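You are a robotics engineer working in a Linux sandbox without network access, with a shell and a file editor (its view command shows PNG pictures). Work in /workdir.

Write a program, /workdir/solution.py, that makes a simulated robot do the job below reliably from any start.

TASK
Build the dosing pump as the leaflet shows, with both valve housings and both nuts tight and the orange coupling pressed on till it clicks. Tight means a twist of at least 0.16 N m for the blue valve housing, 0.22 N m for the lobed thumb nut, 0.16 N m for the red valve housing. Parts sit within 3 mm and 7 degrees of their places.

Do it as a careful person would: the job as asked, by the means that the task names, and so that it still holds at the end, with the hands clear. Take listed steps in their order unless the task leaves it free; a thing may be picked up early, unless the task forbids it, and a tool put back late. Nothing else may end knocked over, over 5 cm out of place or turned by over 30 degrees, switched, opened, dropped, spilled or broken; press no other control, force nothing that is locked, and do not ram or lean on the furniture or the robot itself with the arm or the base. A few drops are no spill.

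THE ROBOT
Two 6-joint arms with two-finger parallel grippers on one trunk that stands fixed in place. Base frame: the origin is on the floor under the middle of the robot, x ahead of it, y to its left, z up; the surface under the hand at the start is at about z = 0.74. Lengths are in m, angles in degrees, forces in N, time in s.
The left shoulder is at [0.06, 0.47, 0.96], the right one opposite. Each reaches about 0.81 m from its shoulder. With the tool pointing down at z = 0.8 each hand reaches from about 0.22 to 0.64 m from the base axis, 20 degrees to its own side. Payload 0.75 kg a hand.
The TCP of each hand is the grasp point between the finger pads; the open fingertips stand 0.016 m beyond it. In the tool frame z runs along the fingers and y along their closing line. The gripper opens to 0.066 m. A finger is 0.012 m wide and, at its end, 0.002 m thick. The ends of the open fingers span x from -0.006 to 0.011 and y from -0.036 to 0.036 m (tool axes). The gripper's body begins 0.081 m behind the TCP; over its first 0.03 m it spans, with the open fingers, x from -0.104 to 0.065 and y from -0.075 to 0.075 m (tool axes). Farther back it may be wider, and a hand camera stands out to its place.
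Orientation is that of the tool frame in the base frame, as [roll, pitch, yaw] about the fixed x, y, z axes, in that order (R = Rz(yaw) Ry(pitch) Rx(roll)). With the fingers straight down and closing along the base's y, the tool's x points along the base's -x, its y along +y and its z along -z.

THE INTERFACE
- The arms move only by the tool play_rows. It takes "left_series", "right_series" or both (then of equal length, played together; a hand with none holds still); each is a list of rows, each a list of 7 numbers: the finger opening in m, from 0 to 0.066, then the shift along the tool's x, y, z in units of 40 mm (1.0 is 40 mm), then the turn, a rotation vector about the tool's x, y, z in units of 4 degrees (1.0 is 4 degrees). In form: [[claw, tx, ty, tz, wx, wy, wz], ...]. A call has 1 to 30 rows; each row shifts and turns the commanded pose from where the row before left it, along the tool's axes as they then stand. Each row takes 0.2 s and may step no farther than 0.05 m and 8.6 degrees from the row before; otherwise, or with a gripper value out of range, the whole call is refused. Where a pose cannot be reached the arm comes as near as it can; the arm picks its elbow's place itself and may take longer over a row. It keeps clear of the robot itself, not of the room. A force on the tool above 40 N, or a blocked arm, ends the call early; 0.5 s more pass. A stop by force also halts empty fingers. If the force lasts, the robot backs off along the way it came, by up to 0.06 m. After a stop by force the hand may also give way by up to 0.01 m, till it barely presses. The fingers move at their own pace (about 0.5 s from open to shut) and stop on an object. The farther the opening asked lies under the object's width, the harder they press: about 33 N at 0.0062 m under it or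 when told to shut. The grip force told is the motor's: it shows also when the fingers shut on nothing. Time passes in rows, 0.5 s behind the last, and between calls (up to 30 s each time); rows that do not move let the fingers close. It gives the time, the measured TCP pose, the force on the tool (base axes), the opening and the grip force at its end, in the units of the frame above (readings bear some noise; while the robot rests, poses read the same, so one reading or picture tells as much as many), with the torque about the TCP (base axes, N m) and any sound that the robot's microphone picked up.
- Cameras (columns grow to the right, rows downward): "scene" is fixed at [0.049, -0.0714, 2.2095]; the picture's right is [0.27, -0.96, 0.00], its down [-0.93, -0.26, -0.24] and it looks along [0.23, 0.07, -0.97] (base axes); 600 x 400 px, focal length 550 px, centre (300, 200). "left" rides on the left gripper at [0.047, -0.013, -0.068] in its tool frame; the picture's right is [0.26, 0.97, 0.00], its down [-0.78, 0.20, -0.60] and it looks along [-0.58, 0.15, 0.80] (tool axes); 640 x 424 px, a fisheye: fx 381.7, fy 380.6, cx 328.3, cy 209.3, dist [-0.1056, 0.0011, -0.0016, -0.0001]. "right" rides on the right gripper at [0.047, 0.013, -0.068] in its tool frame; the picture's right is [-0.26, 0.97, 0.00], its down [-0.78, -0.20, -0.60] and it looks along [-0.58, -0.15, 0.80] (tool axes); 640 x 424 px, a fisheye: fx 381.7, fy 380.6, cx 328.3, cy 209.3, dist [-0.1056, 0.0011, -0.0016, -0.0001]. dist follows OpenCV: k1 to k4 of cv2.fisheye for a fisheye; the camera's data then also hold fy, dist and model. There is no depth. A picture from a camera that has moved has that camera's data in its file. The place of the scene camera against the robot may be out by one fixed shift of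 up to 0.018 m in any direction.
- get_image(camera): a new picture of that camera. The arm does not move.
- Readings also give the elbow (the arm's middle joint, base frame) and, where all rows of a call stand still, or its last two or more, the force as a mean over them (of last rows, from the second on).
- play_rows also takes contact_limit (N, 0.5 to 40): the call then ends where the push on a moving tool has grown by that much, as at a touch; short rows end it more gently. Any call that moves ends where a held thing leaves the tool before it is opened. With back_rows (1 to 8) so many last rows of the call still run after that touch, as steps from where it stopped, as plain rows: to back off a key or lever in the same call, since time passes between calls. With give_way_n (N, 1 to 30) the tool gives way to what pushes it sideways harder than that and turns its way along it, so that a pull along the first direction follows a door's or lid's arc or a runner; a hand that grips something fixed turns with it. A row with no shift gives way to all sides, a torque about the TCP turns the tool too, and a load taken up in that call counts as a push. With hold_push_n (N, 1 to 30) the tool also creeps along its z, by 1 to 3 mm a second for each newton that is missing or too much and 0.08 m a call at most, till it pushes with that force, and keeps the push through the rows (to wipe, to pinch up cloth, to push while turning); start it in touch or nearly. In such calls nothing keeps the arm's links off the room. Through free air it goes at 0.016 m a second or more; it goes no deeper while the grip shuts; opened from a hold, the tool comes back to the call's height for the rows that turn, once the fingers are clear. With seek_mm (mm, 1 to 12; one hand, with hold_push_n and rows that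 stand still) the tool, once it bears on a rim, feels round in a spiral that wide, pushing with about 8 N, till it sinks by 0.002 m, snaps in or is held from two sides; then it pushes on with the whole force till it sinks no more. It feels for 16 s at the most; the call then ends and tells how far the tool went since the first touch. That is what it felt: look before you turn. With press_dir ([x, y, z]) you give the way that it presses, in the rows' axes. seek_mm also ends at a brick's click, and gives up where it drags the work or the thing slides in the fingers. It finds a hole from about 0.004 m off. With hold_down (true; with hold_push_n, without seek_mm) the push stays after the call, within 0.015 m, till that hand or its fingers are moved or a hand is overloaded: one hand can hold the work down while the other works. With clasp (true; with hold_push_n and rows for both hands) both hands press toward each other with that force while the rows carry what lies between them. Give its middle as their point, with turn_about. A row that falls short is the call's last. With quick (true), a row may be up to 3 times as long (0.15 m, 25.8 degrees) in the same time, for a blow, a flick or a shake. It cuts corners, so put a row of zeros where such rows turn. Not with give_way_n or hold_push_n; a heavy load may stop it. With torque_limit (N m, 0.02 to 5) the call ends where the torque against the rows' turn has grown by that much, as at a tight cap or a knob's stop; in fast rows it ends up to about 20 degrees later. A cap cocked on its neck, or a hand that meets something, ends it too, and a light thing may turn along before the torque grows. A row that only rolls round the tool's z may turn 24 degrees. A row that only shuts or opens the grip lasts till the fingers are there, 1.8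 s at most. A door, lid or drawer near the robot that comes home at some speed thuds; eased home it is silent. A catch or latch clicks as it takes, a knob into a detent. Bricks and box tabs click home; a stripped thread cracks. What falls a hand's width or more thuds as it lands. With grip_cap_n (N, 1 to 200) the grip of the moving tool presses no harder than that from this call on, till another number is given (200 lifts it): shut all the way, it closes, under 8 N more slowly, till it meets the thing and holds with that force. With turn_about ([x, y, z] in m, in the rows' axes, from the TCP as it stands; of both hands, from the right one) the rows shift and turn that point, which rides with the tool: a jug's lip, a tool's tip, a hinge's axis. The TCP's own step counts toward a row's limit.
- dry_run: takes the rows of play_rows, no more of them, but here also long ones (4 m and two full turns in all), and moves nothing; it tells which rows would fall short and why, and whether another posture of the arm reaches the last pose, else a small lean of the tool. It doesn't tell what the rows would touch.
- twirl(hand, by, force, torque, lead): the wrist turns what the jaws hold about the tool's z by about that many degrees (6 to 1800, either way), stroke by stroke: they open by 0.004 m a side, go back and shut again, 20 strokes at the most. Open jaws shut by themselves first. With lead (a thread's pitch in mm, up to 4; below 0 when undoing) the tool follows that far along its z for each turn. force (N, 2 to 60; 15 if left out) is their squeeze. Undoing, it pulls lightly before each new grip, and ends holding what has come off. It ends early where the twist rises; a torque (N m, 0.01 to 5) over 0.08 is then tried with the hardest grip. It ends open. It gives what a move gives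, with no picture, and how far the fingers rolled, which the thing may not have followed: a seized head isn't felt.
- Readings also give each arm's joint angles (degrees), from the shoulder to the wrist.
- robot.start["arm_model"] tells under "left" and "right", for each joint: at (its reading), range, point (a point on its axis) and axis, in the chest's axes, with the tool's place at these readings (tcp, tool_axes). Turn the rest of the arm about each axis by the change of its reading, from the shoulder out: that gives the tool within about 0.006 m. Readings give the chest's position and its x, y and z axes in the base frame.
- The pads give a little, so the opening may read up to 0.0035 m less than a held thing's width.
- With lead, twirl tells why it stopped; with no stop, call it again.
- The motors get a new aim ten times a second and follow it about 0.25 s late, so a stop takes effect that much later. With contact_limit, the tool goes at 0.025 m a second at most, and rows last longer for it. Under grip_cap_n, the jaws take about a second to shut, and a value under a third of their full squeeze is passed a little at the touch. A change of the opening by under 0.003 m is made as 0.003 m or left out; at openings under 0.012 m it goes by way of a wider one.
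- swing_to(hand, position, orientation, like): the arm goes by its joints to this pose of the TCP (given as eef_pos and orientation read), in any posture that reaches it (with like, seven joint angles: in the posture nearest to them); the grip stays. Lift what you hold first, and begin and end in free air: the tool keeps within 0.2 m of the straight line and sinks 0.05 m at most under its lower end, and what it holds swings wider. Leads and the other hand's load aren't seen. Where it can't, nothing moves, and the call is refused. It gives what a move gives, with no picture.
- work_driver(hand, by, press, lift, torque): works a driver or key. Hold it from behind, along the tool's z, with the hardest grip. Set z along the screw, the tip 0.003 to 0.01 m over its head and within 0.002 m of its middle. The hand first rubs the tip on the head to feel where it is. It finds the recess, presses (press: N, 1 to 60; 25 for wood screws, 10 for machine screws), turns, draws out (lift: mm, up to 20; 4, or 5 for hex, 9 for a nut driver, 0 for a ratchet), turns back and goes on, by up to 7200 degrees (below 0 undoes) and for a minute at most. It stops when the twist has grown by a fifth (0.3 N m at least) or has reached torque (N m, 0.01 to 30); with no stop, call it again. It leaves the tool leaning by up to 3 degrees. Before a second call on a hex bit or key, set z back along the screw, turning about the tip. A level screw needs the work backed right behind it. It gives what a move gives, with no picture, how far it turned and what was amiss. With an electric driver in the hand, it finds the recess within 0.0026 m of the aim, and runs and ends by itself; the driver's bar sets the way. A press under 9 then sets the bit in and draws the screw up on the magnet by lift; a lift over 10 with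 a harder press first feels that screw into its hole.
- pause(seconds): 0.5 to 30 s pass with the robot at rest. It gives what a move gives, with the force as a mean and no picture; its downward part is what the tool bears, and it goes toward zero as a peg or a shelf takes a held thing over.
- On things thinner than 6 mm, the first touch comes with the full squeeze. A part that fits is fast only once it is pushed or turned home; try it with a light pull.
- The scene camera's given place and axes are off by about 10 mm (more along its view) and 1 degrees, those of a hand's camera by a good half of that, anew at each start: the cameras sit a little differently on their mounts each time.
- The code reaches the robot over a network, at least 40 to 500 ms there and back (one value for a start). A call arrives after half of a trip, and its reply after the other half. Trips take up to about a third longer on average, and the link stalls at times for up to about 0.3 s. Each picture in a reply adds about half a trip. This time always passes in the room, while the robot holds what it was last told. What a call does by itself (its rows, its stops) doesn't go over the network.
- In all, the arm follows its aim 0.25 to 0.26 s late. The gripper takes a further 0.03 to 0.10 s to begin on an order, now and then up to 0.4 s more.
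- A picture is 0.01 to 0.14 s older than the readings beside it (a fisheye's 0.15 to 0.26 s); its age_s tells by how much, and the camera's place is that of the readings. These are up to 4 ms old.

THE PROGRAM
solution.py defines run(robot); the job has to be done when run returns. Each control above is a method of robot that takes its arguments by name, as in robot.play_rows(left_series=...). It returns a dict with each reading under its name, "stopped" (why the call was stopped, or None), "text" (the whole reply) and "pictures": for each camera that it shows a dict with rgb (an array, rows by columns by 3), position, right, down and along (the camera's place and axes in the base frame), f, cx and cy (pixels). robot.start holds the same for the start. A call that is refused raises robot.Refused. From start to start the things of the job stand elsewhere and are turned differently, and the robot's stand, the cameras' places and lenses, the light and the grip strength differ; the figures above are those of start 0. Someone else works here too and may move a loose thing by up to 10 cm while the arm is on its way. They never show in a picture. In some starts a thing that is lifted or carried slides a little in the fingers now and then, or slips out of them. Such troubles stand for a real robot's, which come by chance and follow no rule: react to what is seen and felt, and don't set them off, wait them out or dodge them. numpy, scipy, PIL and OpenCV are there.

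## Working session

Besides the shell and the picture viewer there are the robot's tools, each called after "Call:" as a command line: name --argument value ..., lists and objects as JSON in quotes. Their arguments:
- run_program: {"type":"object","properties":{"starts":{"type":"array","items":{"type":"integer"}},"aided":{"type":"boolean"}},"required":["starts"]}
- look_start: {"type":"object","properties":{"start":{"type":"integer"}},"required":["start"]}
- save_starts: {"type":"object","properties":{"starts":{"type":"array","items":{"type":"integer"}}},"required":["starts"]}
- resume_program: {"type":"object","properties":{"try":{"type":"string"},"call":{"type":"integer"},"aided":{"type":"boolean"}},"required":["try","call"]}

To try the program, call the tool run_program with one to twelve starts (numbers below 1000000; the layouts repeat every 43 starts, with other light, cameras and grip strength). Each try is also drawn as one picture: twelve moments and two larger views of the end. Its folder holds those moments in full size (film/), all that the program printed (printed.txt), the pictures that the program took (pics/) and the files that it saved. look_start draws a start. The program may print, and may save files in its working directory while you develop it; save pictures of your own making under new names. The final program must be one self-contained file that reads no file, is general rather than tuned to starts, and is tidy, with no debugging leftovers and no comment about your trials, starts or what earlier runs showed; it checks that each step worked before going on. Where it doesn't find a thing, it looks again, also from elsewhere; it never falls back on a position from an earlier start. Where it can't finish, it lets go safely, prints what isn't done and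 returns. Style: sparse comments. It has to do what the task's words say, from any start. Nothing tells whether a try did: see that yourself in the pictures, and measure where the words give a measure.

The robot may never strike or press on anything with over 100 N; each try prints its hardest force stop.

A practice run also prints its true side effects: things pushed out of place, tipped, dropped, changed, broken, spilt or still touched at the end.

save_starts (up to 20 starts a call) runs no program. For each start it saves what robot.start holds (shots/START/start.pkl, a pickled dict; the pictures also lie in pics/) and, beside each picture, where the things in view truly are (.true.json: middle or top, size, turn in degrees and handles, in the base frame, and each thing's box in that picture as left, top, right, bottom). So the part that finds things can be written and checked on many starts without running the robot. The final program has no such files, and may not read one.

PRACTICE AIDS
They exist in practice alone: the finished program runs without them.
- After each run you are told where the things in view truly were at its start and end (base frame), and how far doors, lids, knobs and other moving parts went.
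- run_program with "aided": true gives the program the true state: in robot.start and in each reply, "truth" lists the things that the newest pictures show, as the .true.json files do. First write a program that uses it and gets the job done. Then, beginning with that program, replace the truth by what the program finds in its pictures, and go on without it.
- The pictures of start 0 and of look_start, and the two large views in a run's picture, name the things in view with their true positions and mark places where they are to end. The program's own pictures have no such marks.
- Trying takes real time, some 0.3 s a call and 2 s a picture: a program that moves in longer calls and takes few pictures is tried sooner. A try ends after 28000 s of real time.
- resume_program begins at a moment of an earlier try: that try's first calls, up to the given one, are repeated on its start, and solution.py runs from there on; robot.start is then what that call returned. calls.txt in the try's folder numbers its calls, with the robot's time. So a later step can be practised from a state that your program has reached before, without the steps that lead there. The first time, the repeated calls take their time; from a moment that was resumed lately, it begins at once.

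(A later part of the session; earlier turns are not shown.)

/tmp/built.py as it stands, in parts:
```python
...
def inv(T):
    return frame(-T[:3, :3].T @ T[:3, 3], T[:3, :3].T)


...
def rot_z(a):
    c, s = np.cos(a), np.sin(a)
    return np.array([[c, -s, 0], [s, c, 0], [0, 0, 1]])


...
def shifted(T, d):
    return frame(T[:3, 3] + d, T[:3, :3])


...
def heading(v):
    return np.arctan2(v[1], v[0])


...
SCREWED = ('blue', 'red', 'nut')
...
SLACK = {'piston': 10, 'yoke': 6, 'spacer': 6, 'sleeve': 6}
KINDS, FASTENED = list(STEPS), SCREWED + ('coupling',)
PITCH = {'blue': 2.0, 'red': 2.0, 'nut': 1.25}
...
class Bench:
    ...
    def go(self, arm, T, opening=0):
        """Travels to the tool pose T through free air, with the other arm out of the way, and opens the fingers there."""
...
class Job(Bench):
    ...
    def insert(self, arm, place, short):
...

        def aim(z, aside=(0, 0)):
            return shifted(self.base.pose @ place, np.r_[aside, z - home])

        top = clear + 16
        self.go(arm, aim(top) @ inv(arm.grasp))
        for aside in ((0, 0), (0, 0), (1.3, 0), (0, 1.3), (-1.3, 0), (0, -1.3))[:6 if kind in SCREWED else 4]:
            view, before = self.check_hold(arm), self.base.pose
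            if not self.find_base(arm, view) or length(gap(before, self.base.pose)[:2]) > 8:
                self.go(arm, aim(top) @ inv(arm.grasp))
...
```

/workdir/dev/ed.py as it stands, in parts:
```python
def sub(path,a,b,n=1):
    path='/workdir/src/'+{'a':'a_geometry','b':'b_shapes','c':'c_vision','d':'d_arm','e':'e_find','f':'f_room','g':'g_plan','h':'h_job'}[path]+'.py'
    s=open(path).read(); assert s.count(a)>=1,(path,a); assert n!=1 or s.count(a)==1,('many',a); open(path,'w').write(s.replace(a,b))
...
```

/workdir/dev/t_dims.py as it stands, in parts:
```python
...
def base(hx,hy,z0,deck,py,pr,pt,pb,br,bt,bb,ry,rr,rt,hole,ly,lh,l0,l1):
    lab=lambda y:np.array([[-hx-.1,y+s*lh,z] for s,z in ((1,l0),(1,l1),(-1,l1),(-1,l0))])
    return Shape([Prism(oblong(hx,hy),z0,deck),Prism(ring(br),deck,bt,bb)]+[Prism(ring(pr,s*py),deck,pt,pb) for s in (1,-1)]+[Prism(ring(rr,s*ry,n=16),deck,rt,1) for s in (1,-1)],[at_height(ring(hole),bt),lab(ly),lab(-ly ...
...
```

```bash
cd /workdir; sed -n 305,515p src/h_job.py
```

```text
        arm.traced = Traced(view, body, self.around(body))
        arm.hold(body, view.tool)
        arm.first_grasp = arm.grasp
        note('  shut %.1f' % arm.opening, arm.reply[arm.name + '_gripper_force'], 'support %.2f' % support, gap(was, body.pose)[:2].round(1), apply(arm.grasp, [0, 0, GRIPS[body.kind][1]]).round(1))
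        snap('shut', view, self.bodies)
        arm.rise(25)
        self.check_hold(arm)

    def check_hold(self, arm):
        """Finds how the held thing sits in the fingers now."""
        view, body = self.look(arm), arm.held
        if not grips(arm, body):
            snap('lost', view, self.bodies)
            raise Trouble(f'the {NAMES[body.kind]} is not in the fingers')
        hinge = frame(apply(view.tool, pad(body.kind)), rot_z(arm.azimuth) @ rot([np.arcsin(view.tool[2, 1]), 0, 0]))
        most = body.shape.height - GRIPS[body.kind][1] + 4
        favour, arm.seen, body.pose = track(view, Body(body.kind, body.pose, arm.traced), self.around(body), hinge, most)
        support = arm.seen
        d = gap(arm.grasp, inv(view.tool) @ body.pose)
        note('  hold %.1f' % arm.opening, 'n', len(arm.traced.P), 'support %.2f fav %.2f' % (support, favour), d[:3].round(1), (d[3:] / DEG).round(1), 'est lean %.1f foot' % (lean(body.pose) / DEG), body.pose[:3, 3].round(1))
        if favour > 0.33 or support < 0.5:
            snap('slid', view, self.bodies)
        arm.hold(body, view.tool)
        return view

    def let_go(self, arm, body):
        arm.held = None
        arm.relax()
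        arm.grip(GRIPS[body.kind][0] + 9)

    def goal(self, arm, site):
        """The thing's pose at the site that suits the hand's grip on it, and how far short of it the fingers get."""
        for short in (0, 1.5, 3, 4.5, 6):
            cost, spin = site.best(arm, shifted(inv(arm.grasp), short * site.pose[2, :3]))
            if cost < np.inf:
                return site.pose @ frame(R=rot_z(spin)), short
        raise Trouble(f'the {NAMES[arm.held.kind]} sits badly in the fingers')

    def set_down(self, arm, site):
        """Stands the held thing on the bench; the third place that stops it short is taken as it is."""
        body, (goal, _), last = arm.held, self.goal(arm, site), len(self.taken) > 1
        self.go(arm, shifted(goal, 25 * UP) @ inv(arm.grasp))
        view, there = self.check_hold(arm), Body(body.kind, goal)
        P = np.vstack([at_height(ring(r) + there.middle[:2], TABLE) for r in np.arange(6, body.shape.radius + 14, 4)])
        bare = view.pick(view.colour['mat'], view.project(P[view.shows(P, self.bodies)]))
        note('  bare %.2f of %d' % (bare.mean() if len(bare) else -1, len(bare)))
        if last or (~bare).sum() < 0.2 * len(bare) + 8:
            arm.approach(shifted(goal, UP) @ inv(arm.grasp), arm.grasp[:3, 3], 2.5); arm.trace = []
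            arm.press(1, rows=3)
        note('  touch', where(self, arm, goal))
        off = gap(goal, arm.pose @ arm.grasp)[:3]
        if off[2] > 6 and not last:
            snap('taken', view, self.bodies)
            self.taken.append(there)
            arm.rise(25)
            raise Trouble(f'the place for the {NAMES[body.kind]} is not free')
        body.pose = shifted(goal, off * [1, 1, 0])
        self.let_go(arm, body)
        arm.rise(hover(body.kind, body.pose))
        if off[2] > 6:
            self.lose(body)
            raise Trouble(f'the {NAMES[body.kind]} does not stand')

    def put_back(self, arm):
        body = arm.held
        room = Room(self.ground, self.around(body) + self.taken)
        for site in sum(open_sites(room, body, body.middle, [arm.side]), []):
            if site.best(arm, shifted(inv(arm.grasp), 4 * site.pose[2, :3]))[0] < 30:
                return self.set_down(arm, site)
        raise Trouble(f'no room to put the {NAMES[body.kind]} down')

    def drag_base(self, shift):
        boss = Body('boss', self.spot(0, DECK))
        for _ in range(4):
            site = self.start(boss, self.room())
            if not self.unblock(site):
                break
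        move = Move(self.arms, site, site)
        if move.cost == np.inf:
            raise Trouble('the base cannot be gripped')
        arm, (width, _, squeeze) = move.arm, GRIPS['boss']
        for _ in range(2):
            self.go(arm, shifted(self.spot(0, DECK) @ move.grip, 30 * UP), width + 16)
            if self.find_base(arm, self.look(arm)):
                break
        arm.approach(self.spot(0, DECK) @ move.grip, move.pad); arm.trace = []
        arm.grip(0, grip_cap_n=squeeze)
        start = arm.pose
        if grips(arm, boss):
            arm.tow(shift)
        note('DRAG', shift.round(), arm.name, arm.opening, gap(start, arm.pose)[:3].round(1), arm.force)
        self.move_base(shifted(self.base.pose, gap(start, arm.pose)[:3] * [1, 1, 0]))
        self.let_go(arm, boss)
        arm.rise(30)
        self.find_base(arm, self.look(arm))

    # Choosing what to take, and making room

    def foreseen(self, kind):
        """The parts on the base as they will be when the things of this kind have been fitted."""
        return [Body(k, self.spot(y, STEPS[k][1])) for k in KINDS[:KINDS.index(kind) + 1] for y in self.todo[k]]

    def site(self, kind, y, room):
        _, home, _, clear = STEPS[kind]
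        return Site(kind, self.spot(y, home), room, clear - home)

    def start(self, body, room):
        return Site(body.kind, plain(body), room, shunned=body.tried)

    def ease(self, body, others):
        return self.start(body, Room(self.ground, others)).ease(self.arms)

    def ease_at(self, body, kind):
        """How hard the thing will be to get at during the step for this kind."""
        waiting = [b for b in self.loose if b is not body and KINDS.index(b.kind) >= KINDS.index(kind)]
        return self.ease(body, waiting + self.around(*self.loose) + self.foreseen(kind))

    def relay(self, body, move):
        note('RELAY', body.kind, move.arm.name, 'cost %.1f' % move.cost, 'at', body.middle.round(), 'to', move.site.pose[:3, 3].round(), 'lean %.0f' % (lean(move.site.pose) / DEG))
        self.pick(body, move)
        self.set_down(move.arm, move.site)
        body.tried = []

    def stow(self, body, *shunned):
        """Moves a thing to an open place, neither before the base nor by the shunned; tells whether there was a way."""
        goal = self.site(body.kind, STEPS[body.kind][0][0], self.room(*self.loose, *self.fitted))
        kept_free = [Body('base', self.origin @ frame((-x, 0, 0))) for x in (0, 60, 120)]
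        room = Room(self.ground, self.bodies + self.foreseen(body.kind) + kept_free + list(shunned))
        move = first_move(self.arms, body, self.start(body, self.room(body)), goal, room, False)
        if move:
            self.relay(body, move)
        return move is not None

    def unblock(self, site, *without):
        """Moves the loose thing that is most in the hand's way at a site; tells whether one was."""
        def ease(*gone):
            return site.among(self.room(*without, *gone)).ease(self.arms)

        now = ease()
        if now < 13 or not ease(*self.loose) < now - 4:
            return False
        near = sorted((b for b in self.loose if b not in without), key=lambda b: length(b.middle - site.pose[:3, 3]))[:6]
        near.sort(key=lambda b: (ease(b), -ease(*(other for other in self.loose if other is not b))))
        return any(self.stow(b) for b in near[:3])

    def make_way(self, body):
        """Moves a neighbour, or else the bare base, that keeps the hand from a thing."""
        if self.ease(body, self.around(*self.loose)) < np.inf:
            return self.unblock(self.start(body, self.room(body)), body)
        if not self.todo['seal']:
            return False
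        options, bench = [], Room(self.ground, [body])
        for size, angle in product((20, 35, 50, 65), np.arange(90, 271, 22.5) * DEG):
            shift = size * rot_z(angle)[:, 0]
            way = [Body('base', shifted(self.base.pose, t * shift)) for t in (0.5, 1)]
            if not bench.meets(way):
                swept = Room(np.zeros_like(self.ground), way)
                blockers = [b for b in self.loose if b is not body and swept.meets([b])]
                cost = self.ease(body, way[1:] + self.fitted) + size / 20 + 3 * len(blockers)
                options.append((cost, shift, way, blockers))
        cost, shift, way, blockers = min(options, key=front, default=(np.inf, None, None, None))
        if cost == np.inf or not all(self.stow(b, *way) for b in blockers):
            return False
        self.drag_base(shift)
        self.stow(body)
        return True

    def clear_ahead(self, kind):
        """Moves the parts to open places that would be hard to get at once the pump has grown by this step."""
        for body in list(self.loose):
            for _ in range(3):
                if self.ease_at(body, body.kind) < 13:
                    break
                now = self.ease(body, self.around(body))
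                if any(self.ease_at(body, k) < now - 1 for k in KINDS[KINDS.index(kind):KINDS.index(body.kind) + 1]):
                    break
                if self.stow(body) or now < np.inf or not self.make_way(body):
                    break
        back = gap(self.base.pose, self.origin)[:3] * [1, 1, 0]
        if length(back) > 36 and self.todo['seal']:
            self.drag_base(back - 25 * unit(back))

    def fetch(self, kind):
        """Picks up a thing of this kind, handing it across the bench if need be; tells the move and its place."""
        places = self.todo[kind]
        for _ in range(8):
            if not any(b.kind == kind for b in self.loose):
                self.loose.append(self.look_for(kind, self.base.middle, self.bodies))
            stock = [b for b in self.loose if b.kind == kind]
            starts, sites = [self.start(b, self.room(b)) for b in stock], [self.site(kind, y, self.room(*stock)) for y in places]
            cost = np.array([[min(Move(self.arms, start, site).cost, 25) for site in sites] for start in starts])
            i, j = min(zip(*linear_sum_assignment(cost)), key=lambda pair: cost[pair])
            body = stock[i]
            if cost[i, j] > 14 and self.unblock(sites[j], body):
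                continue
            move = first_move(self.arms, body, starts[i], sites[j], self.room(body))
            if move is None:
                if not self.make_way(body):
                    break
            elif move.site is sites[j]:
                note('MOVE', kind, move.arm.name, 'cost %.1f' % move.cost, 'at', body.middle.round(), 'to', move.site.pose[:3, 3].round())
                self.pick(body, move)
                return move, places[j]
            else:
                self.relay(body, move)
        raise Trouble(f'no way to bring the {NAMES[kind]} to its place')

    # Fitting

    def insert(self, arm, place, short):
        """Lowers the held thing into its place on the base, and starts its thread if it has one."""
```

```bash
cd /workdir; cat src/d_arm.py; cat dev/wrap.py; cat dev/m.py; cat dev/build.sh
```

```text
# ---------------------------------------------------------------- arms

UPPER_ARM, FOREARM, HAND = np.array([59.55, 0, 300.0]), 300.0, 200.0
JOINT_LOW = np.array([-170, -95, 20, -150, 12, -168]) * DEG
JOINT_HIGH = np.array([170, 67.5, 165, 150, 122, 168]) * DEG
FRICTION = np.array([0.12, 1.0, 0.4, 0.1, 0.2, 0.15]) * DEG
STIR = np.array([0.05, 0.1, 0.13, 0.2, 0.15, 0.2]) * DEG
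# How far the camera's mount, the joints' zeros and the arm's foot may be off.
ARM_DOUBT = np.r_[spread(7, 0.5), np.array([0.6, 0.6, 0.6, 1.5, 1.5, 3]) * DEG, spread(5, 0.5)]
OPEN, SHOULDER = 66.0, np.eye(6)[1]
# How far the shoulder gives way for each mm that the arm reaches out.
SAG = 0.003 * DEG * SHOULDER
# The joints' stiffness in N mm per radian, and that of the whole arm against an upward push in N per mm.
JOINT_SPRING, STIFFNESS = np.array([140, 200, 300, 100, 160, 100]) * 1e3, 0.7


class Arm:
    def __init__(self, robot, name):
        self.robot, self.name = robot, name
        self.side = 1 if name == 'left' else -1
        start = robot.start
        self.shoulder = (np.array(start['arm_model'][name]['point'][1]) + start['chest position']) * 1000
        self.error, self.calibrated, self.mount = np.zeros(18), False, None
        self.lag, self.trace = np.zeros(6), []
        self.asked, self.held, self.grasp, self.first_grasp, self.traced, self.seen = OPEN, None, None, None, None, 0.0
        self.note(start)

    def note(self, reply):
        self.reply = reply
        axes = Rotation.from_euler('xyz', reply[self.name + '_orientation'], degrees=True).as_matrix()
        self.read = frame(np.array(reply[self.name + '_eef_pos']) * 1000, axes)
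        signs = np.array([-self.side, 1, 1, -self.side, 1, -self.side])
        self.joints = np.array(reply[self.name + '_joint angles'])[[0, 1, 3, 4, 5, 6]] * signs * DEG
        fine = self.motor_joints(self.read)
        if fine is not None and abs(fine - self.joints).max() < 0.3 * DEG:
            self.joints = fine
        self.opening = reply[self.name + '_grip_width'] * 1000
        self.force, self.moment = np.array(reply[self.name + '_wrist_force']), np.array(reply[self.name + '_moment'])
        return reply

    @property
    def pose(self):
        return self.true_pose(self.read, self.joints)

    @property
    def azimuth(self):
        return wrap(heading(self.pose[:, 1]) - np.pi / 2)

    @property
    def tilt(self):
        along = rot_z(-self.azimuth) @ self.pose[:3, 2]
        return np.arctan2(along[0], -along[2])

    # Kinematics: motor_ is what the readings say, true_ has the calibration applied.

    def chain(self, q):
        turret = rot_z(q[0])
        forearm = turret @ rot_y(q[1] + q[2])
        rolled = forearm @ rot_z(q[3])
        tool = rolled @ rot_y(q[4]) @ rot_z(q[5])
        elbow = self.shoulder + turret @ rot_y(q[1]) @ UPPER_ARM
        wrist = elbow + FOREARM * forearm[:, 2]
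        points = np.array([self.shoulder, self.shoulder, elbow, wrist, wrist, wrist])
        axes = np.array([UP, turret[:, 1], turret[:, 1], forearm[:, 2], rolled[:, 1], tool[:, 2]])
        return frame(wrist + HAND * tool[:, 2], tool), points, axes

    def motor_pose(self, q):
        return self.chain(q)[0]

    def motor_joints(self, T):
        w = T[:3, 3] - HAND * T[:3, 2] - self.shoulder
        upper, kink = length(UPPER_ARM), np.arctan2(UPPER_ARM[0], UPPER_ARM[2])
        c = (w @ w - upper ** 2 - FOREARM ** 2) / (2 * upper * FOREARM)
        if abs(c) > 1:
            return None
        bend = np.arccos(c)
        lift = np.arctan2(length(w[:2]), w[2]) - np.arctan2(FOREARM * np.sin(bend), upper + FOREARM * c)
        M = (rot_z(heading(w)) @ rot_y(lift + bend)).T @ T[:3, :3]
        return np.array([heading(w), lift - kink, bend + kink, heading(M[:, 2]), lean(M), np.arctan2(M[2, 1], -M[2, 0])])

    def jacobian(self, q, point):
        _, points, axes = self.chain(q)
        return np.hstack([cross(axes, point - points), axes]).T

    def foot(self):
        return nudged(frame(self.shoulder), self.error[12:]) @ frame(-self.shoulder)

    def camera(self):
        return nudged(self.mount, self.error[:6])

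    def true_at(self, q):
        return self.foot() @ self.motor_pose(q + self.error[6:12])

    def true_pose(self, read, q):
        return self.true_at(q) @ inv(self.motor_pose(q)) @ read

    def camera_slopes(self, view):
        """How the camera of this view moves with each of the errors."""
        error, slopes = self.error, []
        for step in np.eye(18) * 1e-4:
            self.error = error + step
            slopes.append(gap(view.pose, self.true_pose(view.read, view.joints) @ self.camera()) / 1e-4)
        self.error = error
        return np.array(slopes).T

    def solve(self, T):
        """The joint readings at which the tool truly is at T, or None."""
        q = self.motor_joints(inv(self.foot()) @ T)
        if q is None:
            return None
        q = q - self.error[6:12]
        return q if (q > JOINT_LOW).all() and (q < JOINT_HIGH).all() else None

    # Motion. A joint moves only once its command leads it by its friction; lag is that lead.

    def reach(self, q):
        return length((self.motor_pose(q)[:3, 3] - self.shoulder)[:2])

    def band(self, q):
        return FRICTION * np.r_[1, np.clip(0.25 + self.reach(q) / 620, 0.6, 1.25), 1, 1, 1, 1]

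    def series(self, poses):
        steps = [inv(A) @ B for A, B in zip(poses, poses[1:])]
        return {self.name + '_series': [
            [self.asked / 1000, *(s[:3, 3] / 40).tolist(), *(rotvec(s[:3, :3]) / DEG / 4).tolist()] for s in steps]}

    def rows(self, poses, **options):
        for i in range(0, len(poses) - 1, 30):
            self.note(self.robot.play_rows(**self.series(poses[i:i + 31]), **options))
            if self.reply['stopped'] or 'out of reach' in self.reply['text']:
                return False
        return True

    def allows(self, path):
        """Whether the robot would follow these joint readings without meeting itself."""
        path = np.array([self.joints, *path])
        along = np.r_[0, np.cumsum(abs(np.diff(path, axis=0)).max(1) + 1e-6)]
        poses = [self.motor_pose(np.array([np.interp(s, along, q) for q in path.T])) for s in np.linspace(0, along[-1], 31)]
        try:
            return 'fall short' not in self.robot.dry_run(**self.series(poses))['text']
        except self.robot.Refused:
            return False

    def command(self, aims, speed=40.0, rest=0, **options):
        """Takes the command through these joint angles, speed mm a row at the most."""
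        last = self.joints + self.lag
        poses = [self.motor_pose(last)]
        for aim in aims:
            count = 1
            while True:
                part = [self.motor_pose(q) for q in np.linspace(last, aim, count + 1)]
                steps = np.array([gap(A, B) for A, B in zip(part, part[1:])])
                excess = max(length(steps[:, :3]).max() / speed, length(steps[:, 3:]).max() / (8.4 * DEG))
                if excess <= 1:
                    break
                count = int(count * excess) + 1
            poses += part[1:]
            last = aim
        done = self.rows(poses + poses[-1:] * rest, **options)
        self.lag = (last - self.joints) * done
        return done

    def settle_lag(self, before):
        """A joint that has moved since then is led by just its friction."""
        moved, band = self.joints - before, self.band(self.joints)
        stirred = abs(moved) > STIR * np.where(moved * self.lag < 0, 4, 1)
        self.lag = np.where(stirred, np.sign(moved) * band, np.clip(self.lag, -1.3 * band, 1.3 * band))

    def drive(self, path, free=True, **options):
        """Runs through these joint readings."""
        aims, lag, last = [], self.lag, self.joints
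        for q in path:
            lag = np.where(abs(q - last) > 0.1 * DEG, np.sign(q - last) * self.band(q), lag)
            aims.append(q + lag - SAG * (self.reach(q) - self.reach(self.joints)))
            last = q
        done = self.command(aims, **options)
        if done and free:
            self.lag = lag
        return done

    def step(self, miss, point, sink):
        """One small move: down by sink with the whole arm, and by miss mostly with the wrist."""
        care = np.r_[1, 1, 0.5, np.ones(3) * 0.5 / DEG]
        effort = np.array([0.7, 4, 3, 0.2, 0.2, 0.1]) / DEG / (1 + abs(sink))
        A = self.jacobian(self.joints, point) * care[:, None]
        fall = np.linalg.solve(A.T @ A + np.eye(6) * (0.03 / DEG) ** 2, A[2] * care[2] * -sink)
        move = fall + np.linalg.solve(A.T @ A + np.diag(effort ** 2), A.T @ (miss * care))
        if move[1] * fall[1] < 0:
            move[1] = 0
        way = np.sign(np.r_[move[0], fall[1], move[2:]])
        slack = np.maximum(0.7 * self.band(self.joints) - way * self.lag, 0)
        slack *= np.r_[0.5, 1, 0.7, 0.5, 0.5, 0.5] * np.minimum(abs(move) / (0.1 * DEG) + SHOULDER, 1)
        before = self.joints
        done = self.command([self.joints + self.lag + move + way * slack], speed=12)
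        self.settle_lag(before)
        return done

    def approach(self, goal, point, within=1.2):
        """Comes down onto the goal in shrinking steps, minding most the point given in the tool's axes."""
        lowest, pushed, waited = np.inf, 0.0, 0
        for _ in range(30):
            here = self.pose
            miss = np.r_[apply(goal, point) - apply(here, point), gap(here, goal)[3:]]
            aside, above = length(miss[:2]), -miss[2]
            self.trace.append(np.r_[miss[:3], miss[3:] / DEG].round(1))
            if above < -4:
                self.rise(6 - above)
                lowest = np.inf
                continue
            astray = aside > within * (1 + waited / 4) or length(miss[3:]) > 2 * DEG
            if above < 0.7 and not astray:
                return True
            if above < lowest - 0.5:
                lowest, pushed = above, 0.0
            if pushed > (7 if self.held else 16) or (self.held and self.force[2] > 13) or aside > 40 or waited > 5:
                break
            sink = min(0.55 * above + 0.5, 30)
            if astray:
                sink = max(min(sink, 0.7 * above - 0.5 * aside), 0.05)
                waited += sink < 1
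            pushed += sink
            if not self.step(0.7 * miss * [1, 1, 0, 1, 1, 1], apply(here, point), sink):
                break
        return False

    def rise(self, height):
        top = shifted(self.pose, height * UP)
        for _ in range(10):
            miss = gap(self.pose, top)
            if miss[2] < 4 or not self.step(0.6 * miss * [1, 1, 0, 1, 1, 1], self.pose[:3, 3], -min(miss[2], 35)):
                return

    def swing(self, centre, angle, **options):
        """Turns the tool about the upright through centre, as far as it reaches."""
        angles = np.linspace(0, angle, int(abs(angle) / (8 * DEG)) + 2)[1:]
        path = list(takewhile(lambda q: q is not None, (self.solve(swung(self.pose, centre, a)) for a in angles)))
        return bool(path) and self.drive(path, free=self.asked > 0, **options)

    def tow(self, shift):
        """Drags what the fingers hold along the bench, then takes the pull off."""
        goal = shifted(self.pose, shift)
        for _ in range(20):
            miss = gap(self.pose, goal)
            aim = self.solve(nudged(self.pose, miss * min(0.6, 8 / length(miss[:3]))))
            if length(miss[:2]) < 4 or aim is None or not self.command([aim + self.lag], speed=6):
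                break
        self.command([self.joints])

    def down(self):
        """Straight down in the axes of the commanded pose."""
        return self.motor_pose(self.joints + self.lag)[:3, :3].T @ -UP

    def press(self, force, rows=3, **options):
        """Lets the robot push straight down by feel, or pull up with a force below zero."""
        before, way = self.joints, (np.sign(force) * self.down()).tolist()
        self.rows([np.eye(4)] * (rows + 1), hold_push_n=abs(force), press_dir=way, **options)
        self.settle_lag(before)
        if 'now the measured one' in self.reply['text']:
            self.lag = np.zeros(6)

    def bear(self, force, point, speed=12):
        """Pushes hard and straight down with a point of the tool: each joint is led as far as its load asks."""
        missing = (self.force - force * UP) * [0.6, 0.6, 1]
        lead = self.jacobian(self.joints, apply(self.read, point))[:3].T @ missing / JOINT_SPRING
        return self.command([self.joints + self.lag + lead], speed=speed, rest=3)

    def relax(self):
        """Takes the push off bit by bit, so that the hand neither drops nor jumps when it lets go."""
        ease, level = 0.5 * self.band(self.joints) * SHOULDER, self.pose[2, 3]
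        for _ in range(5):
            excess = np.clip((self.force[2] - 3) / STIFFNESS, 0, 7)
            aim, lag = self.motor_joints(shifted(self.motor_pose(self.joints + self.lag), excess * UP)), self.lag
            if aim is None:
                return
            self.command([aim - ease])
            self.lag, ease = lag - ease, 0
            if self.force[2] < 6 or self.pose[2, 3] > level + 0.6:
                return

    def grip(self, opening, rows=1, **options):
        self.asked = float(np.clip(opening, 0, OPEN))
        before = self.joints
        self.rows([np.eye(4)] * (rows + 1), **options)
        self.lag = self.lag + before - self.joints

    def hold(self, body, tool):
        """Notes how the thing sits in the tool; the fingers centre what they grip from outside."""
        self.held, self.grasp = body, inv(tool) @ body.pose
        if body.kind != 'seal':
            aside, most = apply(self.grasp, GRIPS[body.kind][1] * UP)[1], 1.5 if body.kind == 'nut' else 0.5
            self.grasp[1, 3] += np.clip(aside, -most, most) - aside

    def look(self):
        time.sleep(0.35)
        picture = self.robot.get_image(camera=self.name)['pictures'][self.name]
        if self.mount is None:
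            self.mount = inv(self.read) @ camera_frame(picture)
        view = View(self, picture)
        if self.held:
            self.held.pose = view.tool @ self.grasp
        return view

    def home(self):
        return np.array([self.side * 15, -18, 112, 0, 86, 0]) * DEG

    def survey_poses(self, variant=0):
        """Views over this arm's half of the bench, with the wrist turned many ways."""
        dx, dy, turn = ((0, 0, 0), (-45, 40, 35), (25, -45, -30))[variant % 3]
        for x, y, z, azimuth, tilt, roll in (
                (240, 400, 975, 15, -14, 0), (250, 520, 975, 20, -12, 0), (430, 520, 975, -35, 0, 15), (500, 330, 975, 10, 12, -15),
                (450, 170, 975, -25, 15, 12), (390, 60, 965, -60, 5, -10), (270, 90, 975, 5, -12, 0),
                (300, 190, 975, -100, -5, 15), (330, 330, 975, -70, -15, -15), (400, 230, 965, 55, -5, 10)):
            axes = pointing(self.side * (azimuth + turn) * DEG, tilt * DEG) @ rot([self.side * roll * DEG, 0, 0])
            T = frame((x + dx, self.side * (y + dy), z), axes)
            if self.solve(T) is not None:
                yield T


import pickle,os,json,time
np.set_printoptions(precision=2,suppress=True,linewidth=200)
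LOG=open('log.txt','w')
class Proxy:
    def __init__(s,r,n=0): s.r=r; s.n=n; s.start=r.start; s.Refused=r.Refused; s.t=0; s.truth=None
    def __getattr__(s,k):
        f=getattr(s.r,k)
        def g(**kw):
            if time.time()>DEADLINE: raise SystemExit('out of time')
            s.n+=1; out=f(**kw); s.t=out.get('t',s.t); s.truth=out.get('truth',s.truth)
            if k=='get_image': TR.write(json.dumps([s.n,s.t,s.truth])+'\n'); TR.flush()
            if k!='dry_run':
                odd=[l[:230] for l in out['text'].split('\n') if l and not l.startswith(('left_','right_','t:','chest','truth','left joints','right joints','stops so far')) and k!='get_image']
                if odd: note('    >>',k,{a:b for a,b in kw.items() if 'series' not in a},' | '.join(odd))
            return out
        return g
PX=None
DEADLINE=float(open('/workdir/dev/deadline').read())
TR=open('truth.jsonl','w')
def note(*a): print(f'{PX.n:4d}',*a,file=LOG,flush=True)
def checkpoint(job,name):
    for a in job.arms: a.robot=None; a.reply={k:v for k,v in a.reply.items() if k!='pictures'}
    st=lambda b:(b.kind,b.pose,b.turned,b.tight)
    pickle.dump(dict(n=PX.n,job={k:v for k,v in job.__dict__.items() if k not in('arms','loose','fitted','base','missed','strays','taken')},loose=[st(b) for b in job.loose],fitted=[st(b) for b in job.fitted],base=st(job.base),
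        arms=[{**a.__dict__,'traced':None,'held':job.loose.index(a.held) if a.held else None} for a in job.arms]),open(f'ck_{name}.pkl','wb'))
    for a in job.arms: a.robot=PX
    note('CHECKPOINT',name,'t',PX.t,'clock',time.strftime('%H:%M:%S'),'cpu %.0f'%time.process_time())
def mkbody(s):
    b=Body(*s[:2])
    if len(s)>2: b.turned,b.tight=s[2:]
    return b
def restore(robot,path,n=None):
    global PX
    d=pickle.load(open(path,'rb')); PX=Proxy(robot,n or d['n']); job=Job.__new__(Job); job.__dict__.update(d['job']); job.missed=[]; job.strays=[]; job.taken=[]
    job.loose=[mkbody(b) for b in d['loose']]; job.fitted=[mkbody(b) for b in d['fitted']]; job.base=mkbody(d['base']); job.arms=[]
    for s in d['arms']:
        a=Arm.__new__(Arm); a.__dict__.update(s); a.robot=PX; a.held=None if s['held'] is None else job.loose[s['held']]; job.arms.append(a)
    if 'todo' not in d['job']:
        job.todo={k:[y for y in s[0] if not any(b.kind==k and abs((inv(job.base.pose)@b.pose)[1,3]-y)<10 for b in job.fitted)] for k,s in STEPS.items()}
        for b in job.fitted:
            z=RESTS.get(b.kind,STEPS[b.kind][1]); b.pose=shifted(b.pose,(job.base.pose[2,3]+z-b.pose[2,3])*UP)
    return job
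def fresh(robot):
    global PX
    PX=Proxy(robot); note('START clock',time.strftime('%H:%M:%S')); return Job(PX)
def where(job,arm,goal):
    g=gap(goal,arm.pose@arm.grasp); return f'off {g[:3].round(1)} tilt {(g[3:]/DEG).round(1)} F {arm.force} t {PX.t}'
def draw(view,bodies):
    im=view.rgb.copy()
    for b in bodies:
        if not view.within(view.project(b.middle),-200): continue
        P,_=b.shape.outline(apply(inv(b.pose),view.eye),5*view.scale(b.middle)); P=apply(b.pose,P); P=P[view.shows(P,[x for x in bodies if x is not b])]
        for u in view.project(P): cv2.circle(im,tuple(np.int32(np.round(u))),0,(255,0,255),-1)
    return im
def snap(name,view,bodies): cv2.imwrite(f'o_{PX.n:04d}_{name}.jpg',draw(view,bodies)[::-1,::-1,::-1],[cv2.IMWRITE_JPEG_QUALITY,92])
LONG={'valve seat':'seat','valve ball':'ball','ball cage':'cage','brass spacer':'spacer','barrel seal':'seal','pump barrel':'barrel','pump piston':'piston','rod gland':'gland','pump yoke':'yoke','stroke sleeve':'sleeve','blue valve housing':'blue','red valve housing':'red','lobed thumb nut':'nut','rod coupling':'coupling','pump block':'base'}
def truth(job):
    if PX.truth:
        b=job.base.pose[:3,3]
        note('  TRUTH',*[f"{LONG.get(t['name'],t['name'])} {(np.array(t['centre'][:2])*1000-b[:2]).round()} z{t['foot_top_z'][0]*1000-740:.0f} t{t['tilt']};" for t in PX.truth if abs(t['centre'][0]*1000-b[0])<35 and abs(t['centre'][1]*1000-b[1])<135])
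SEEN=[0]
def stage(job,name):
    if PX.n>SEEN[0] and PX.t: truth(job); checkpoint(job,name)
    SEEN[0]=PX.n
def run(robot):
    main(fresh(robot))
#!/bin/bash
# usage: build.sh [extra files...]
cd /workdir; cat src/*.py "$@" > /tmp/built.py && python3 -m py_compile /tmp/built.py && cp /tmp/built.py solution.py && cat src/*.py > dev/sol.py
```

```bash
cd /workdir; cat dev/t_rim.py; cat dev/ed.py; cat dev/m2.py; cat dev/lg.sh
```

```text
import glob,re,sys,collections,numpy as np
np.set_printoptions(precision=2,suppress=True,linewidth=200)
DEPTH={'seat':7.3,'cage':4.2,'blue':5.3,'red':5.3,'barrel':6,'piston':68,'gland':70.5,'yoke':31.3,'spacer':21.3,'sleeve':36.5,'coupling':7,'nut':3}
R=[]
vec=lambda s:np.array(s.split(),float)
for d in sorted(sum([glob.glob(f'/workdir/runs/{p}_start*') for p in sys.argv[1:]],[])):
    L=open(d+'/log.txt').read().split('\n'); kind=None
    for i,l in enumerate(L):
        m=re.search(r'MOVE (\w+) (\w+) .* to \[(.*)\]',l)
        if m: kind=m[1]; out=vec(m[3])[:2]-[60,470 if m[2]=='left' else -470]; out/=np.hypot(*out); side=1 if m[2]=='left' else -1; M=np.array([out,side*np.array([-out[1],out[0]])]); first=True
        m=re.search(r'press off \[([^\]]*)\]',l); a=re.search(r'approach \w+ \d+ off \[([^\]]*)\]',L[i-1])
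        if m and a and kind in DEPTH and first:
            first=False; p,q=vec(a[1]),vec(m[1]); rim=any('seek' in x for x in L[i+1:i+4]) and q[2]>DEPTH[kind]-4
            sk=next((re.search(r'seek off \[([^\]]*)\]',x) for x in L[i+1:i+5] if 'seek off' in x),None)
            s=vec(sk[1]) if sk and rim else np.full(3,np.nan)
            R.append((kind,rim,*(M@p[:2]),*(M@q[:2]),*(M@s[:2]),s[2]<q[2]-2,side))
for k in DEPTH:
    A=np.array([r[1:] for r in R if r[0]==k],float)
    if len(A): 
        r=A[:,0]>0; ok=r&(A[:,7]>0)
        print(f'{k:9}',len(A),'rim',r.sum(),'| in: start',A[~r,1:3].mean(0),'end',A[~r,3:5].mean(0),'sd',A[~r,3:5].std(0),'| rim: start',A[r,1:3].mean(0) if r.any() else '','end',A[r,3:5].mean(0) if r.any() else '','seek',np.median(A[ok,5:7],0) if ok.any() else '',ok.sum())
A=np.array([r[1:] for r in R if r[0]!='nut'],float)
for lo,hi in ((-3,-.6),(-.6,-.2),(-.2,.2),(.2,.6),(.6,3)):
    for c in (1,2):
        s=(A[:,c]>=lo)&(A[:,c]<hi); print('radial' if c==1 else '     tangential',lo,hi,s.sum(),'rim %.2f'%A[s,0].mean(),end=' ')
    print()
def sub(path,a,b,n=1):
    path='/workdir/src/'+{'a':'a_geometry','b':'b_shapes','c':'c_vision','d':'d_arm','e':'e_find','f':'f_room','g':'g_plan','h':'h_job'}[path]+'.py'
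    s=open(path).read(); assert s.count(a)>=1,(path,a); assert n!=1 or s.count(a)==1,('many',a); open(path,'w').write(s.replace(a,b))
def between(path,a,b,new):
    path='/workdir/src/'+{'a':'a_geometry','b':'b_shapes','c':'c_vision','d':'d_arm','e':'e_find','f':'f_room','g':'g_plan','h':'h_job'}[path]+'.py'
    s=open(path).read(); i=s.index(a); j=s.index(b,i+1) if b else len(s); open(path,'w').write(s[:i]+new+s[j:])
def run(robot):
    global first_stroke
    job=fresh(robot); job.survey(); stage(job,'survey')
    ghosts=[b for b in job.foreseen('spacer')]
    job.room=lambda *w: Room(job.ground,job.around(*w)+ghosts)
    for k in range(2):
        angles=iter([20,35,50,80,80,80,80,80,80,80,80,80,80,80] if k else [35,50,80,80,80,80,80,80,80,80,80,80])
        first_stroke=lambda *a: next(angles)*DEG
        try:
            job.install('nut'); truth(job)
        except Trouble as t:
            note('X TROUBLE',t); job.recover()
    job.withdraw()
#!/bin/bash
sed -e 's/.press_dir.: \[[^]]*\]//' -e 's/the commanded pose is now the measured one/REBASED/' -e 's/the \(left\|right\) tool went since the first touch/went/' -e 's/it sank and bears again, or is held from two sides/SANK/' -e 's/stopped in row \([0-9]*\) ([a-z]* hand)/stop\1/' -e 's/play_rows //' /workdir/runs/$1/log.txt | cut -c1-${2:-260}
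```

```bash
cd /workdir; cat src/a_geometry.py src/g_plan.py
```

```text
"""Builds the dosing pump. Lengths are in mm and angles in radians, except in the robot's calls."""
import time
from contextlib import suppress
from copy import copy
from functools import cached_property
from itertools import islice, product, takewhile

import cv2
import numpy as np
from scipy import ndimage
from scipy.optimize import linear_sum_assignment
from scipy.spatial.transform import Rotation

TABLE = 740.0
DEG = np.pi / 180
UP = np.array([0.0, 0.0, 1.0])


class Trouble(Exception):
    """A step that did not work out."""


# ---------------------------------------------------------------- geometry

def frame(p=(0, 0, 0), R=np.eye(3)):
    T = np.eye(4)
    T[:3, :3], T[:3, 3] = R, p
    return T


def inv(T):
    return frame(-T[:3, :3].T @ T[:3, 3], T[:3, :3].T)


def apply(T, P):
    return np.asarray(P) @ T[:3, :3].T + T[:3, 3]


def rot_z(a):
    c, s = np.cos(a), np.sin(a)
    return np.array([[c, -s, 0], [s, c, 0], [0, 0, 1]])


def rot_y(a):
    c, s = np.cos(a), np.sin(a)
    return np.array([[c, 0, s], [0, 1, 0], [-s, 0, c]])


def rot(v):
    return cv2.Rodrigues(np.array(v, float))[0]


def rotvec(R):
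    return Rotation.from_matrix(R).as_rotvec()


def nudged(T, x):
    """T shifted by x[:3] and turned by x[3:] about its own origin, both in the outer axes."""
    return frame(T[:3, 3] + x[:3], rot(x[3:]) @ T[:3, :3])


def shifted(T, d):
    return frame(T[:3, 3] + d, T[:3, :3])


def swung(T, centre, angle):
    """T turned about the upright through centre."""
    return frame(centre, rot_z(angle)) @ frame(-centre) @ T


def gap(A, B):
    """The nudge that takes A to B."""
    return np.r_[B[:3, 3] - A[:3, 3], rotvec(B[:3, :3] @ A[:3, :3].T)]


def front(items):
    return items[0]


def length(v):
    return np.linalg.norm(v, axis=-1)


def unit(v):
    return v / (length(v)[..., None] + 1e-12)


def cross(a, b):
    return a[..., [1, 2, 0]] * b[..., [2, 0, 1]] - a[..., [2, 0, 1]] * b[..., [1, 2, 0]]


def wrap(a):
    return (a + np.pi) % (2 * np.pi) - np.pi


def lean(T):
    return np.arccos(np.clip(T[2, 2], -1, 1))


def is_lying(T):
    return abs(T[2, 2]) < 0.5


def heading(v):
    return np.arctan2(v[1], v[0])


def pointing(azimuth, tilt):
    """Tool axes: fingers down, tilted toward the azimuth, closing level, the camera behind."""
    return rot_z(azimuth) @ rot_y(np.pi - tilt)


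def spread(shift, turn):
    return np.r_[np.ones(3) * shift, np.ones(3) * turn * DEG]


# ---------------------------------------------------------------- planning

SCREWED = ('blue', 'red', 'nut')
TILTS = np.arange(7) * 7.2 * DEG
AZIMUTHS = np.arange(-180, 180, 12) * DEG
SEAL_WALL, TIP = 19.9, np.array([4.5, 0, 16])
# kind: width where it is gripped, height of the pads above its foot, squeeze in N
GRIPS = {'seat': (24.4, 13.5, 25), 'ball': (16, 9, 12), 'cage': (24.2, 15, 16), 'blue': (41.5, 33, 25),
         'red': (41.5, 33, 25), 'seal': (5.3, 4, 15), 'barrel': (43, 58, 18), 'piston': (11.7, 102, 30),
         'gland': (23.6, 25, 25), 'yoke': (42.4, 5, 30), 'spacer': (20.2, 5.5, 40), 'nut': (33.6, 18, 40),
         'sleeve': (22, 12, 30), 'coupling': (22, 11, 33), 'boss': (33.4, 8.5, 33)}


def plain(body):
    """The thing's pose, less the turn of a nut's lobes."""
    return frame(body.pose[:3, 3]) if body.kind == 'nut' and lean(body.pose) < 0.5 else body.pose


def pad(kind, pitch=0.0):
    """The middle of the grip in the tool's axes; for what is screwed it lies on the wrist's axis."""
    if kind == 'seal':
        return np.array([7.0 * (pitch >= 0), 0, 14])
    if abs(pitch) > 45 * DEG and kind in SCREWED:
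        return np.array([4.0, 0, 10])
    return np.array([0.5 if kind in SCREWED else 4.0 if pitch >= 0 else 1.5, 0, 12])


def gripping(kind, pitch, aside=0.0):
    """The tool's pose in a thing's own axes, with the fingers pitched against its axis."""
    axes, middle = pointing(np.pi / 2 * (kind == 'yoke'), pitch), pad(kind, pitch)
    below, height = (middle - PAD_CORNERS) @ axes[2], GRIPS[kind][1]
    if kind == 'piston' and abs(pitch) > 55 * DEG:
        height = 65
    elif abs(pitch) > 90 * DEG:
        height = min(height, SHAPES[kind].height - 2 + below.min())
    height = max(height, (9.5 if kind == 'seat' else 2) + below.max())
    return frame(np.array([0, aside, height]) - axes @ middle, axes)


def grasp_pose(body, azimuth, tilt):
    return frame(body.pose[:3, 3], rot_z(azimuth)) @ gripping(body.kind, tilt)


def grips_of(kind):
    """The pitches and offsets with which a thing may be gripped."""
    pitches = np.r_[np.arange(-25, 25) * 7.2, 46.8, 54] * DEG
    return list(product(pitches, (SEAL_WALL, -SEAL_WALL) if kind == 'seal' else (0,)))


def hover(kind, pose):
    """How far above the grasp the fingertips are well clear of the thing."""
    shape, height = SHAPES[kind], max(GRIPS[kind][1], 6)
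    return 26 + (shape.radius if is_lying(pose) else shape.height - height if pose[2, 2] > 0 else height)


def pose_cost(arm, T, room, points, rise):
    """How awkward it is to come down onto T from so far above."""
    if T[2, 2] > -0.35 or abs(T[2, 1]) > 0.45:
        return np.inf
    low = arm.solve(T)
    high = None if low is None else arm.solve(shifted(T, rise * UP))
    if high is None or apply(T, points)[:, 2].min() < TABLE + 1.5:
        return np.inf
    kept = room.clearance(T, points)
    if kept < 3:
        return np.inf
    both = np.array([low, high]) / DEG
    tight = (np.maximum(45 - both[:, 2].min(), 0) / 12) ** 2 + (np.maximum(28 - both[:, 4].min(), 0) / 9) ** 2
    tight += (np.maximum(both[:, 4].max() - 108, 0) / 9) ** 2 + (np.maximum(abs(both[0, 5]) - 130, 0) / 25) ** 2
    return 22 / kept + tight + (abs(both[:, 3]).max() / 55) ** 2 + abs(both[0, 5]) / 250


class Site:
    """A pose in which a thing is taken or set down; lift is how far above it the way is clear of all."""

    def __init__(self, kind, pose, room, lift=None, shunned=()):
        self.kind, self.pose, self.room, self.shunned, self.on_base = kind, pose, room, shunned, lift is not None
        self.rise = lift + 22 if self.on_base else hover(kind, pose)
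        self.points = hand_points(min(GRIPS[kind][0] + (8 if self.on_base else 20), OPEN))
        self.tables = {}

    def among(self, room):
        site = copy(self)
        site.room, site.tables = room, {}
        return site

    def best(self, arm, grip):
        """The cost and the best way round, for a tool that lies at grip in the thing's axes."""
        spins = (0, np.pi) if self.kind == 'yoke' else AZIMUTHS
        tools = [self.pose @ frame(R=rot_z(spin)) @ grip for spin in spins]
        costs = np.array([pose_cost(arm, T, self.room, self.points, self.rise) for T in tools])
        for other, axes in self.shunned:
            costs += [3 * (other is arm and length(rotvec(T[:3, :3] @ axes.T)) < 0.6) for T in tools]
        if self.on_base and self.kind in SCREWED:
            ahead = np.array([np.roll(costs, k) for k in range(12)])
            costs = ahead[:5].max(0) + 0.25 * (np.maximum.accumulate(ahead) > 12).sum(0)
        T = tools[costs.argmin()]
        slant = ((np.pi - lean(T)) / (40 * DEG)) ** 2 + (T[2, 1] / 0.3) ** 2 + (max(T[2, 0], 0) / 0.4) ** 2
        return costs.min() + slant, spins[costs.argmin()]

    def table(self, arm):
        """The cost and the best way round for each grip."""
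        if arm not in self.tables:
            self.tables[arm] = np.array([self.best(arm, gripping(self.kind, *grip)) for grip in grips_of(self.kind)])
        return self.tables[arm]

    def ease(self, arms):
        """The cost of the best grip, or of the first that is good enough."""
        least = np.inf
        for grip, arm in product(sorted(grips_of(self.kind), key=lambda grip: abs(grip[0] - 0.2)), arms):
            least = min(least, self.best(arm, gripping(self.kind, *grip))[0])
            if least < 9:
                break
        return least


class Move:
    """The best arm and grip to bring a thing from one site to another."""

    def __init__(self, arms, start, site):
        costs = np.array([start.table(arm)[:, 0] + (1.5 if site.on_base else 1) * site.table(arm)[:, 0] for arm in arms])
        a, k = np.unravel_index(costs.argmin(), costs.shape)
        self.cost, self.arm, self.site = costs[a, k], arms[a], site
        pitch, aside = grips_of(site.kind)[k]
        self.grip = frame(R=rot_z(start.table(self.arm)[k, 1])) @ gripping(site.kind, pitch, aside)
        self.pad = pad(site.kind, pitch)


def free_spots(room, body, toward, sides):
    """Open places on the bench that suit the arms on these sides and the way on toward a point."""
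    space = cv2.distanceTransform(np.uint8(room.maps[0] == TABLE), cv2.DIST_L2, 5) * CELL - body.shape.radius
    P = np.mgrid[230:640:8, -420:421:8].reshape(2, -1).T.astype(float)
    P = P[space[cell(P)] > 16]
    cost = 60 / np.minimum(space[cell(P)], 60) + length(P - toward[:2]) / 400
    for side in sides:
        cost += (np.maximum(length(P - [60, np.copysign(470, side)]) - 470, 0) / 70) ** 2
    spots = []
    for p in P[np.argsort(cost)]:
        if all(length(p - other) > 60 for other in spots):
            spots.append(p)
            yield p


def open_sites(room, body, toward, sides):
    """Sites on the bench at which the thing could stand, and those at which it could lie."""
    spots = list(islice(free_spots(room, body, toward, sides), 5))
    yaws = np.arange(0, 180, 45 if body.kind == 'yoke' else 180) * DEG
    return ([Site(body.kind, standing(p, yaw), room) for p in spots for yaw in yaws],
            [Site(body.kind, lying(body.kind, p, yaw * DEG), room) for p in spots[:3] for yaw in range(0, 360, 45)])


def first_move(arms, body, start, goal, room, direct=True):
    """The first of the moves that bring a thing to the goal, by way of open places in the room if need be."""
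    best = Move(arms, start, goal)
    if direct and best.cost < 14:
        return best
    options, onward = [best] * direct, {goal: 0}
    for sites in open_sites(room, body, goal.pose[:3, 3], (body.middle[1], goal.pose[1, 3])):
        for site in sites + sites:
            onward[site] = min(Move(arms, site, to).cost * (1 if to is goal else 0.5) + cost + 5
                               for to, cost in onward.items() if to is not site)
        for site in sites:
            options.append(Move(arms, start, site))
            options[-1].cost = options[-1].cost / 2 + min(onward[site], np.inf if direct else 60)
        if min((move.cost for move in options), default=np.inf) < 27 or lean(body.pose) < 0.5:
            break
    return min((move for move in options if move.cost < np.inf), key=lambda move: move.cost, default=None)


def turnable(arm, body, tilt, room, azimuths):
    """The elbow's bend at each azimuth of the hand on a thing, or 0 where the hand cannot work."""
    points, bends = hand_points(GRIPS[body.kind][0] + 9), []
    for T in (grasp_pose(body, azimuth, tilt) for azimuth in azimuths):
        q = arm.solve(T)
        bends.append(q[2] if pose_cost(arm, T, room, points, 20) < 12 and q[1] < 63 * DEG and q[2] > 32 * DEG else 0)
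    return np.array(bends)


def first_stroke(arm, body, room):
    """How far the hand can turn the thing on from the grip it has."""
    free = turnable(arm, body, arm.tilt, room, arm.azimuth - np.arange(5, 200, 5) * DEG) > 0
    return max(np.cumprod(free).sum(), 8) * 5 * DEG


def strokes(arms, body, room):
    """The arms, tilts, first azimuths and angles with which the thing can be turned in one grip, best first."""
    found = []
    for arm in arms:
        around = heading(body.middle - arm.shoulder) + np.arange(120, -121, -5) * DEG
        for tilt in TILTS:
            bends = turnable(arm, body, tilt, room, around)
            runs, count = ndimage.label(bends)
            for run in (np.flatnonzero(runs == k + 1) for k in range(count)):
                steps, stretched = run[-1] + 1 - run, np.maximum(50 * DEG - bends[run], 0)
                worth = np.minimum(steps, 30 + steps / 4) / (1 + (tilt / (22 * DEG)) ** 2) / (1 + (stretched / (8 * DEG)) ** 2)
                first = around[run[worth.argmax()]]
                found.append((worth.max(), arm, tilt, first, first - around[run[-1]]))
    return [f[1:] for f in sorted(found, key=front, reverse=True) if f[4] > 15 * DEG]


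def press_pose(body, azimuth, tilt):
    """The shut fingertips on the thing's top."""
    axes = pointing(azimuth, tilt)
    return frame(apply(body.pose, body.shape.height * UP) - axes @ TIP, axes)


def best_press(arms, body, room):
    points = hand_points(0)
    cost, arm, way = min(((pose_cost(arm, press_pose(body, *way), room, points, 20) + (way[1] / (8 * DEG)) ** 2, arm, way)
                          for arm in arms for way in product(AZIMUTHS, TILTS[:5])), key=lambda c: c[0])
    if cost == np.inf:
        raise Trouble(f'no way to press on the {NAMES[body.kind]}')
    return arm, way
```

```bash
cd /workdir/dev; cat > e_tmp.py <<'E'
from ed import *
sub('h','''        def aim(z, aside=(0, 0)):
            return shifted(self.base.pose @ place, np.r_[aside, z - home])

        top = clear + 16
        self.go(arm, aim(top) @ inv(arm.grasp))
        for aside in ((0, 0), (0, 0), (1.3, 0), (0, 1.3), (-1.3, 0), (0, -1.3))[:6 if kind in SCREWED else 4]:
''','''        def aim(z, aside=(0, 0)):
            T = self.base.pose @ place
            return shifted(T, rot_z(heading(arm.shoulder - T[:3, 3])) @ np.r_[aside, z - home])

        top = clear + 16
        self.go(arm, aim(top) @ inv(arm.grasp))
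        for aside in ASIDES[:7 if kind in SCREWED else 5] * (entry >= home):
''')
sub('h','''KINDS, FASTENED =''','''# The aims of the tries at a close fit, toward the shoulder and across: a push drifts away from the shoulder.
ASIDES = np.array([(0.7, 0), (0.7, 0), (2.1, 0), (1.1, 1.4), (1.1, -1.4), (-0.8, 0.9), (-0.8, -0.9)])
KINDS, FASTENED =''')
E
python3 e_tmp.py; cd ..; echo $(( $(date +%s)+170*60 )) > dev/deadline; dev/build.sh dev/wrap.py dev/m.py
```

```text
(no output)
```

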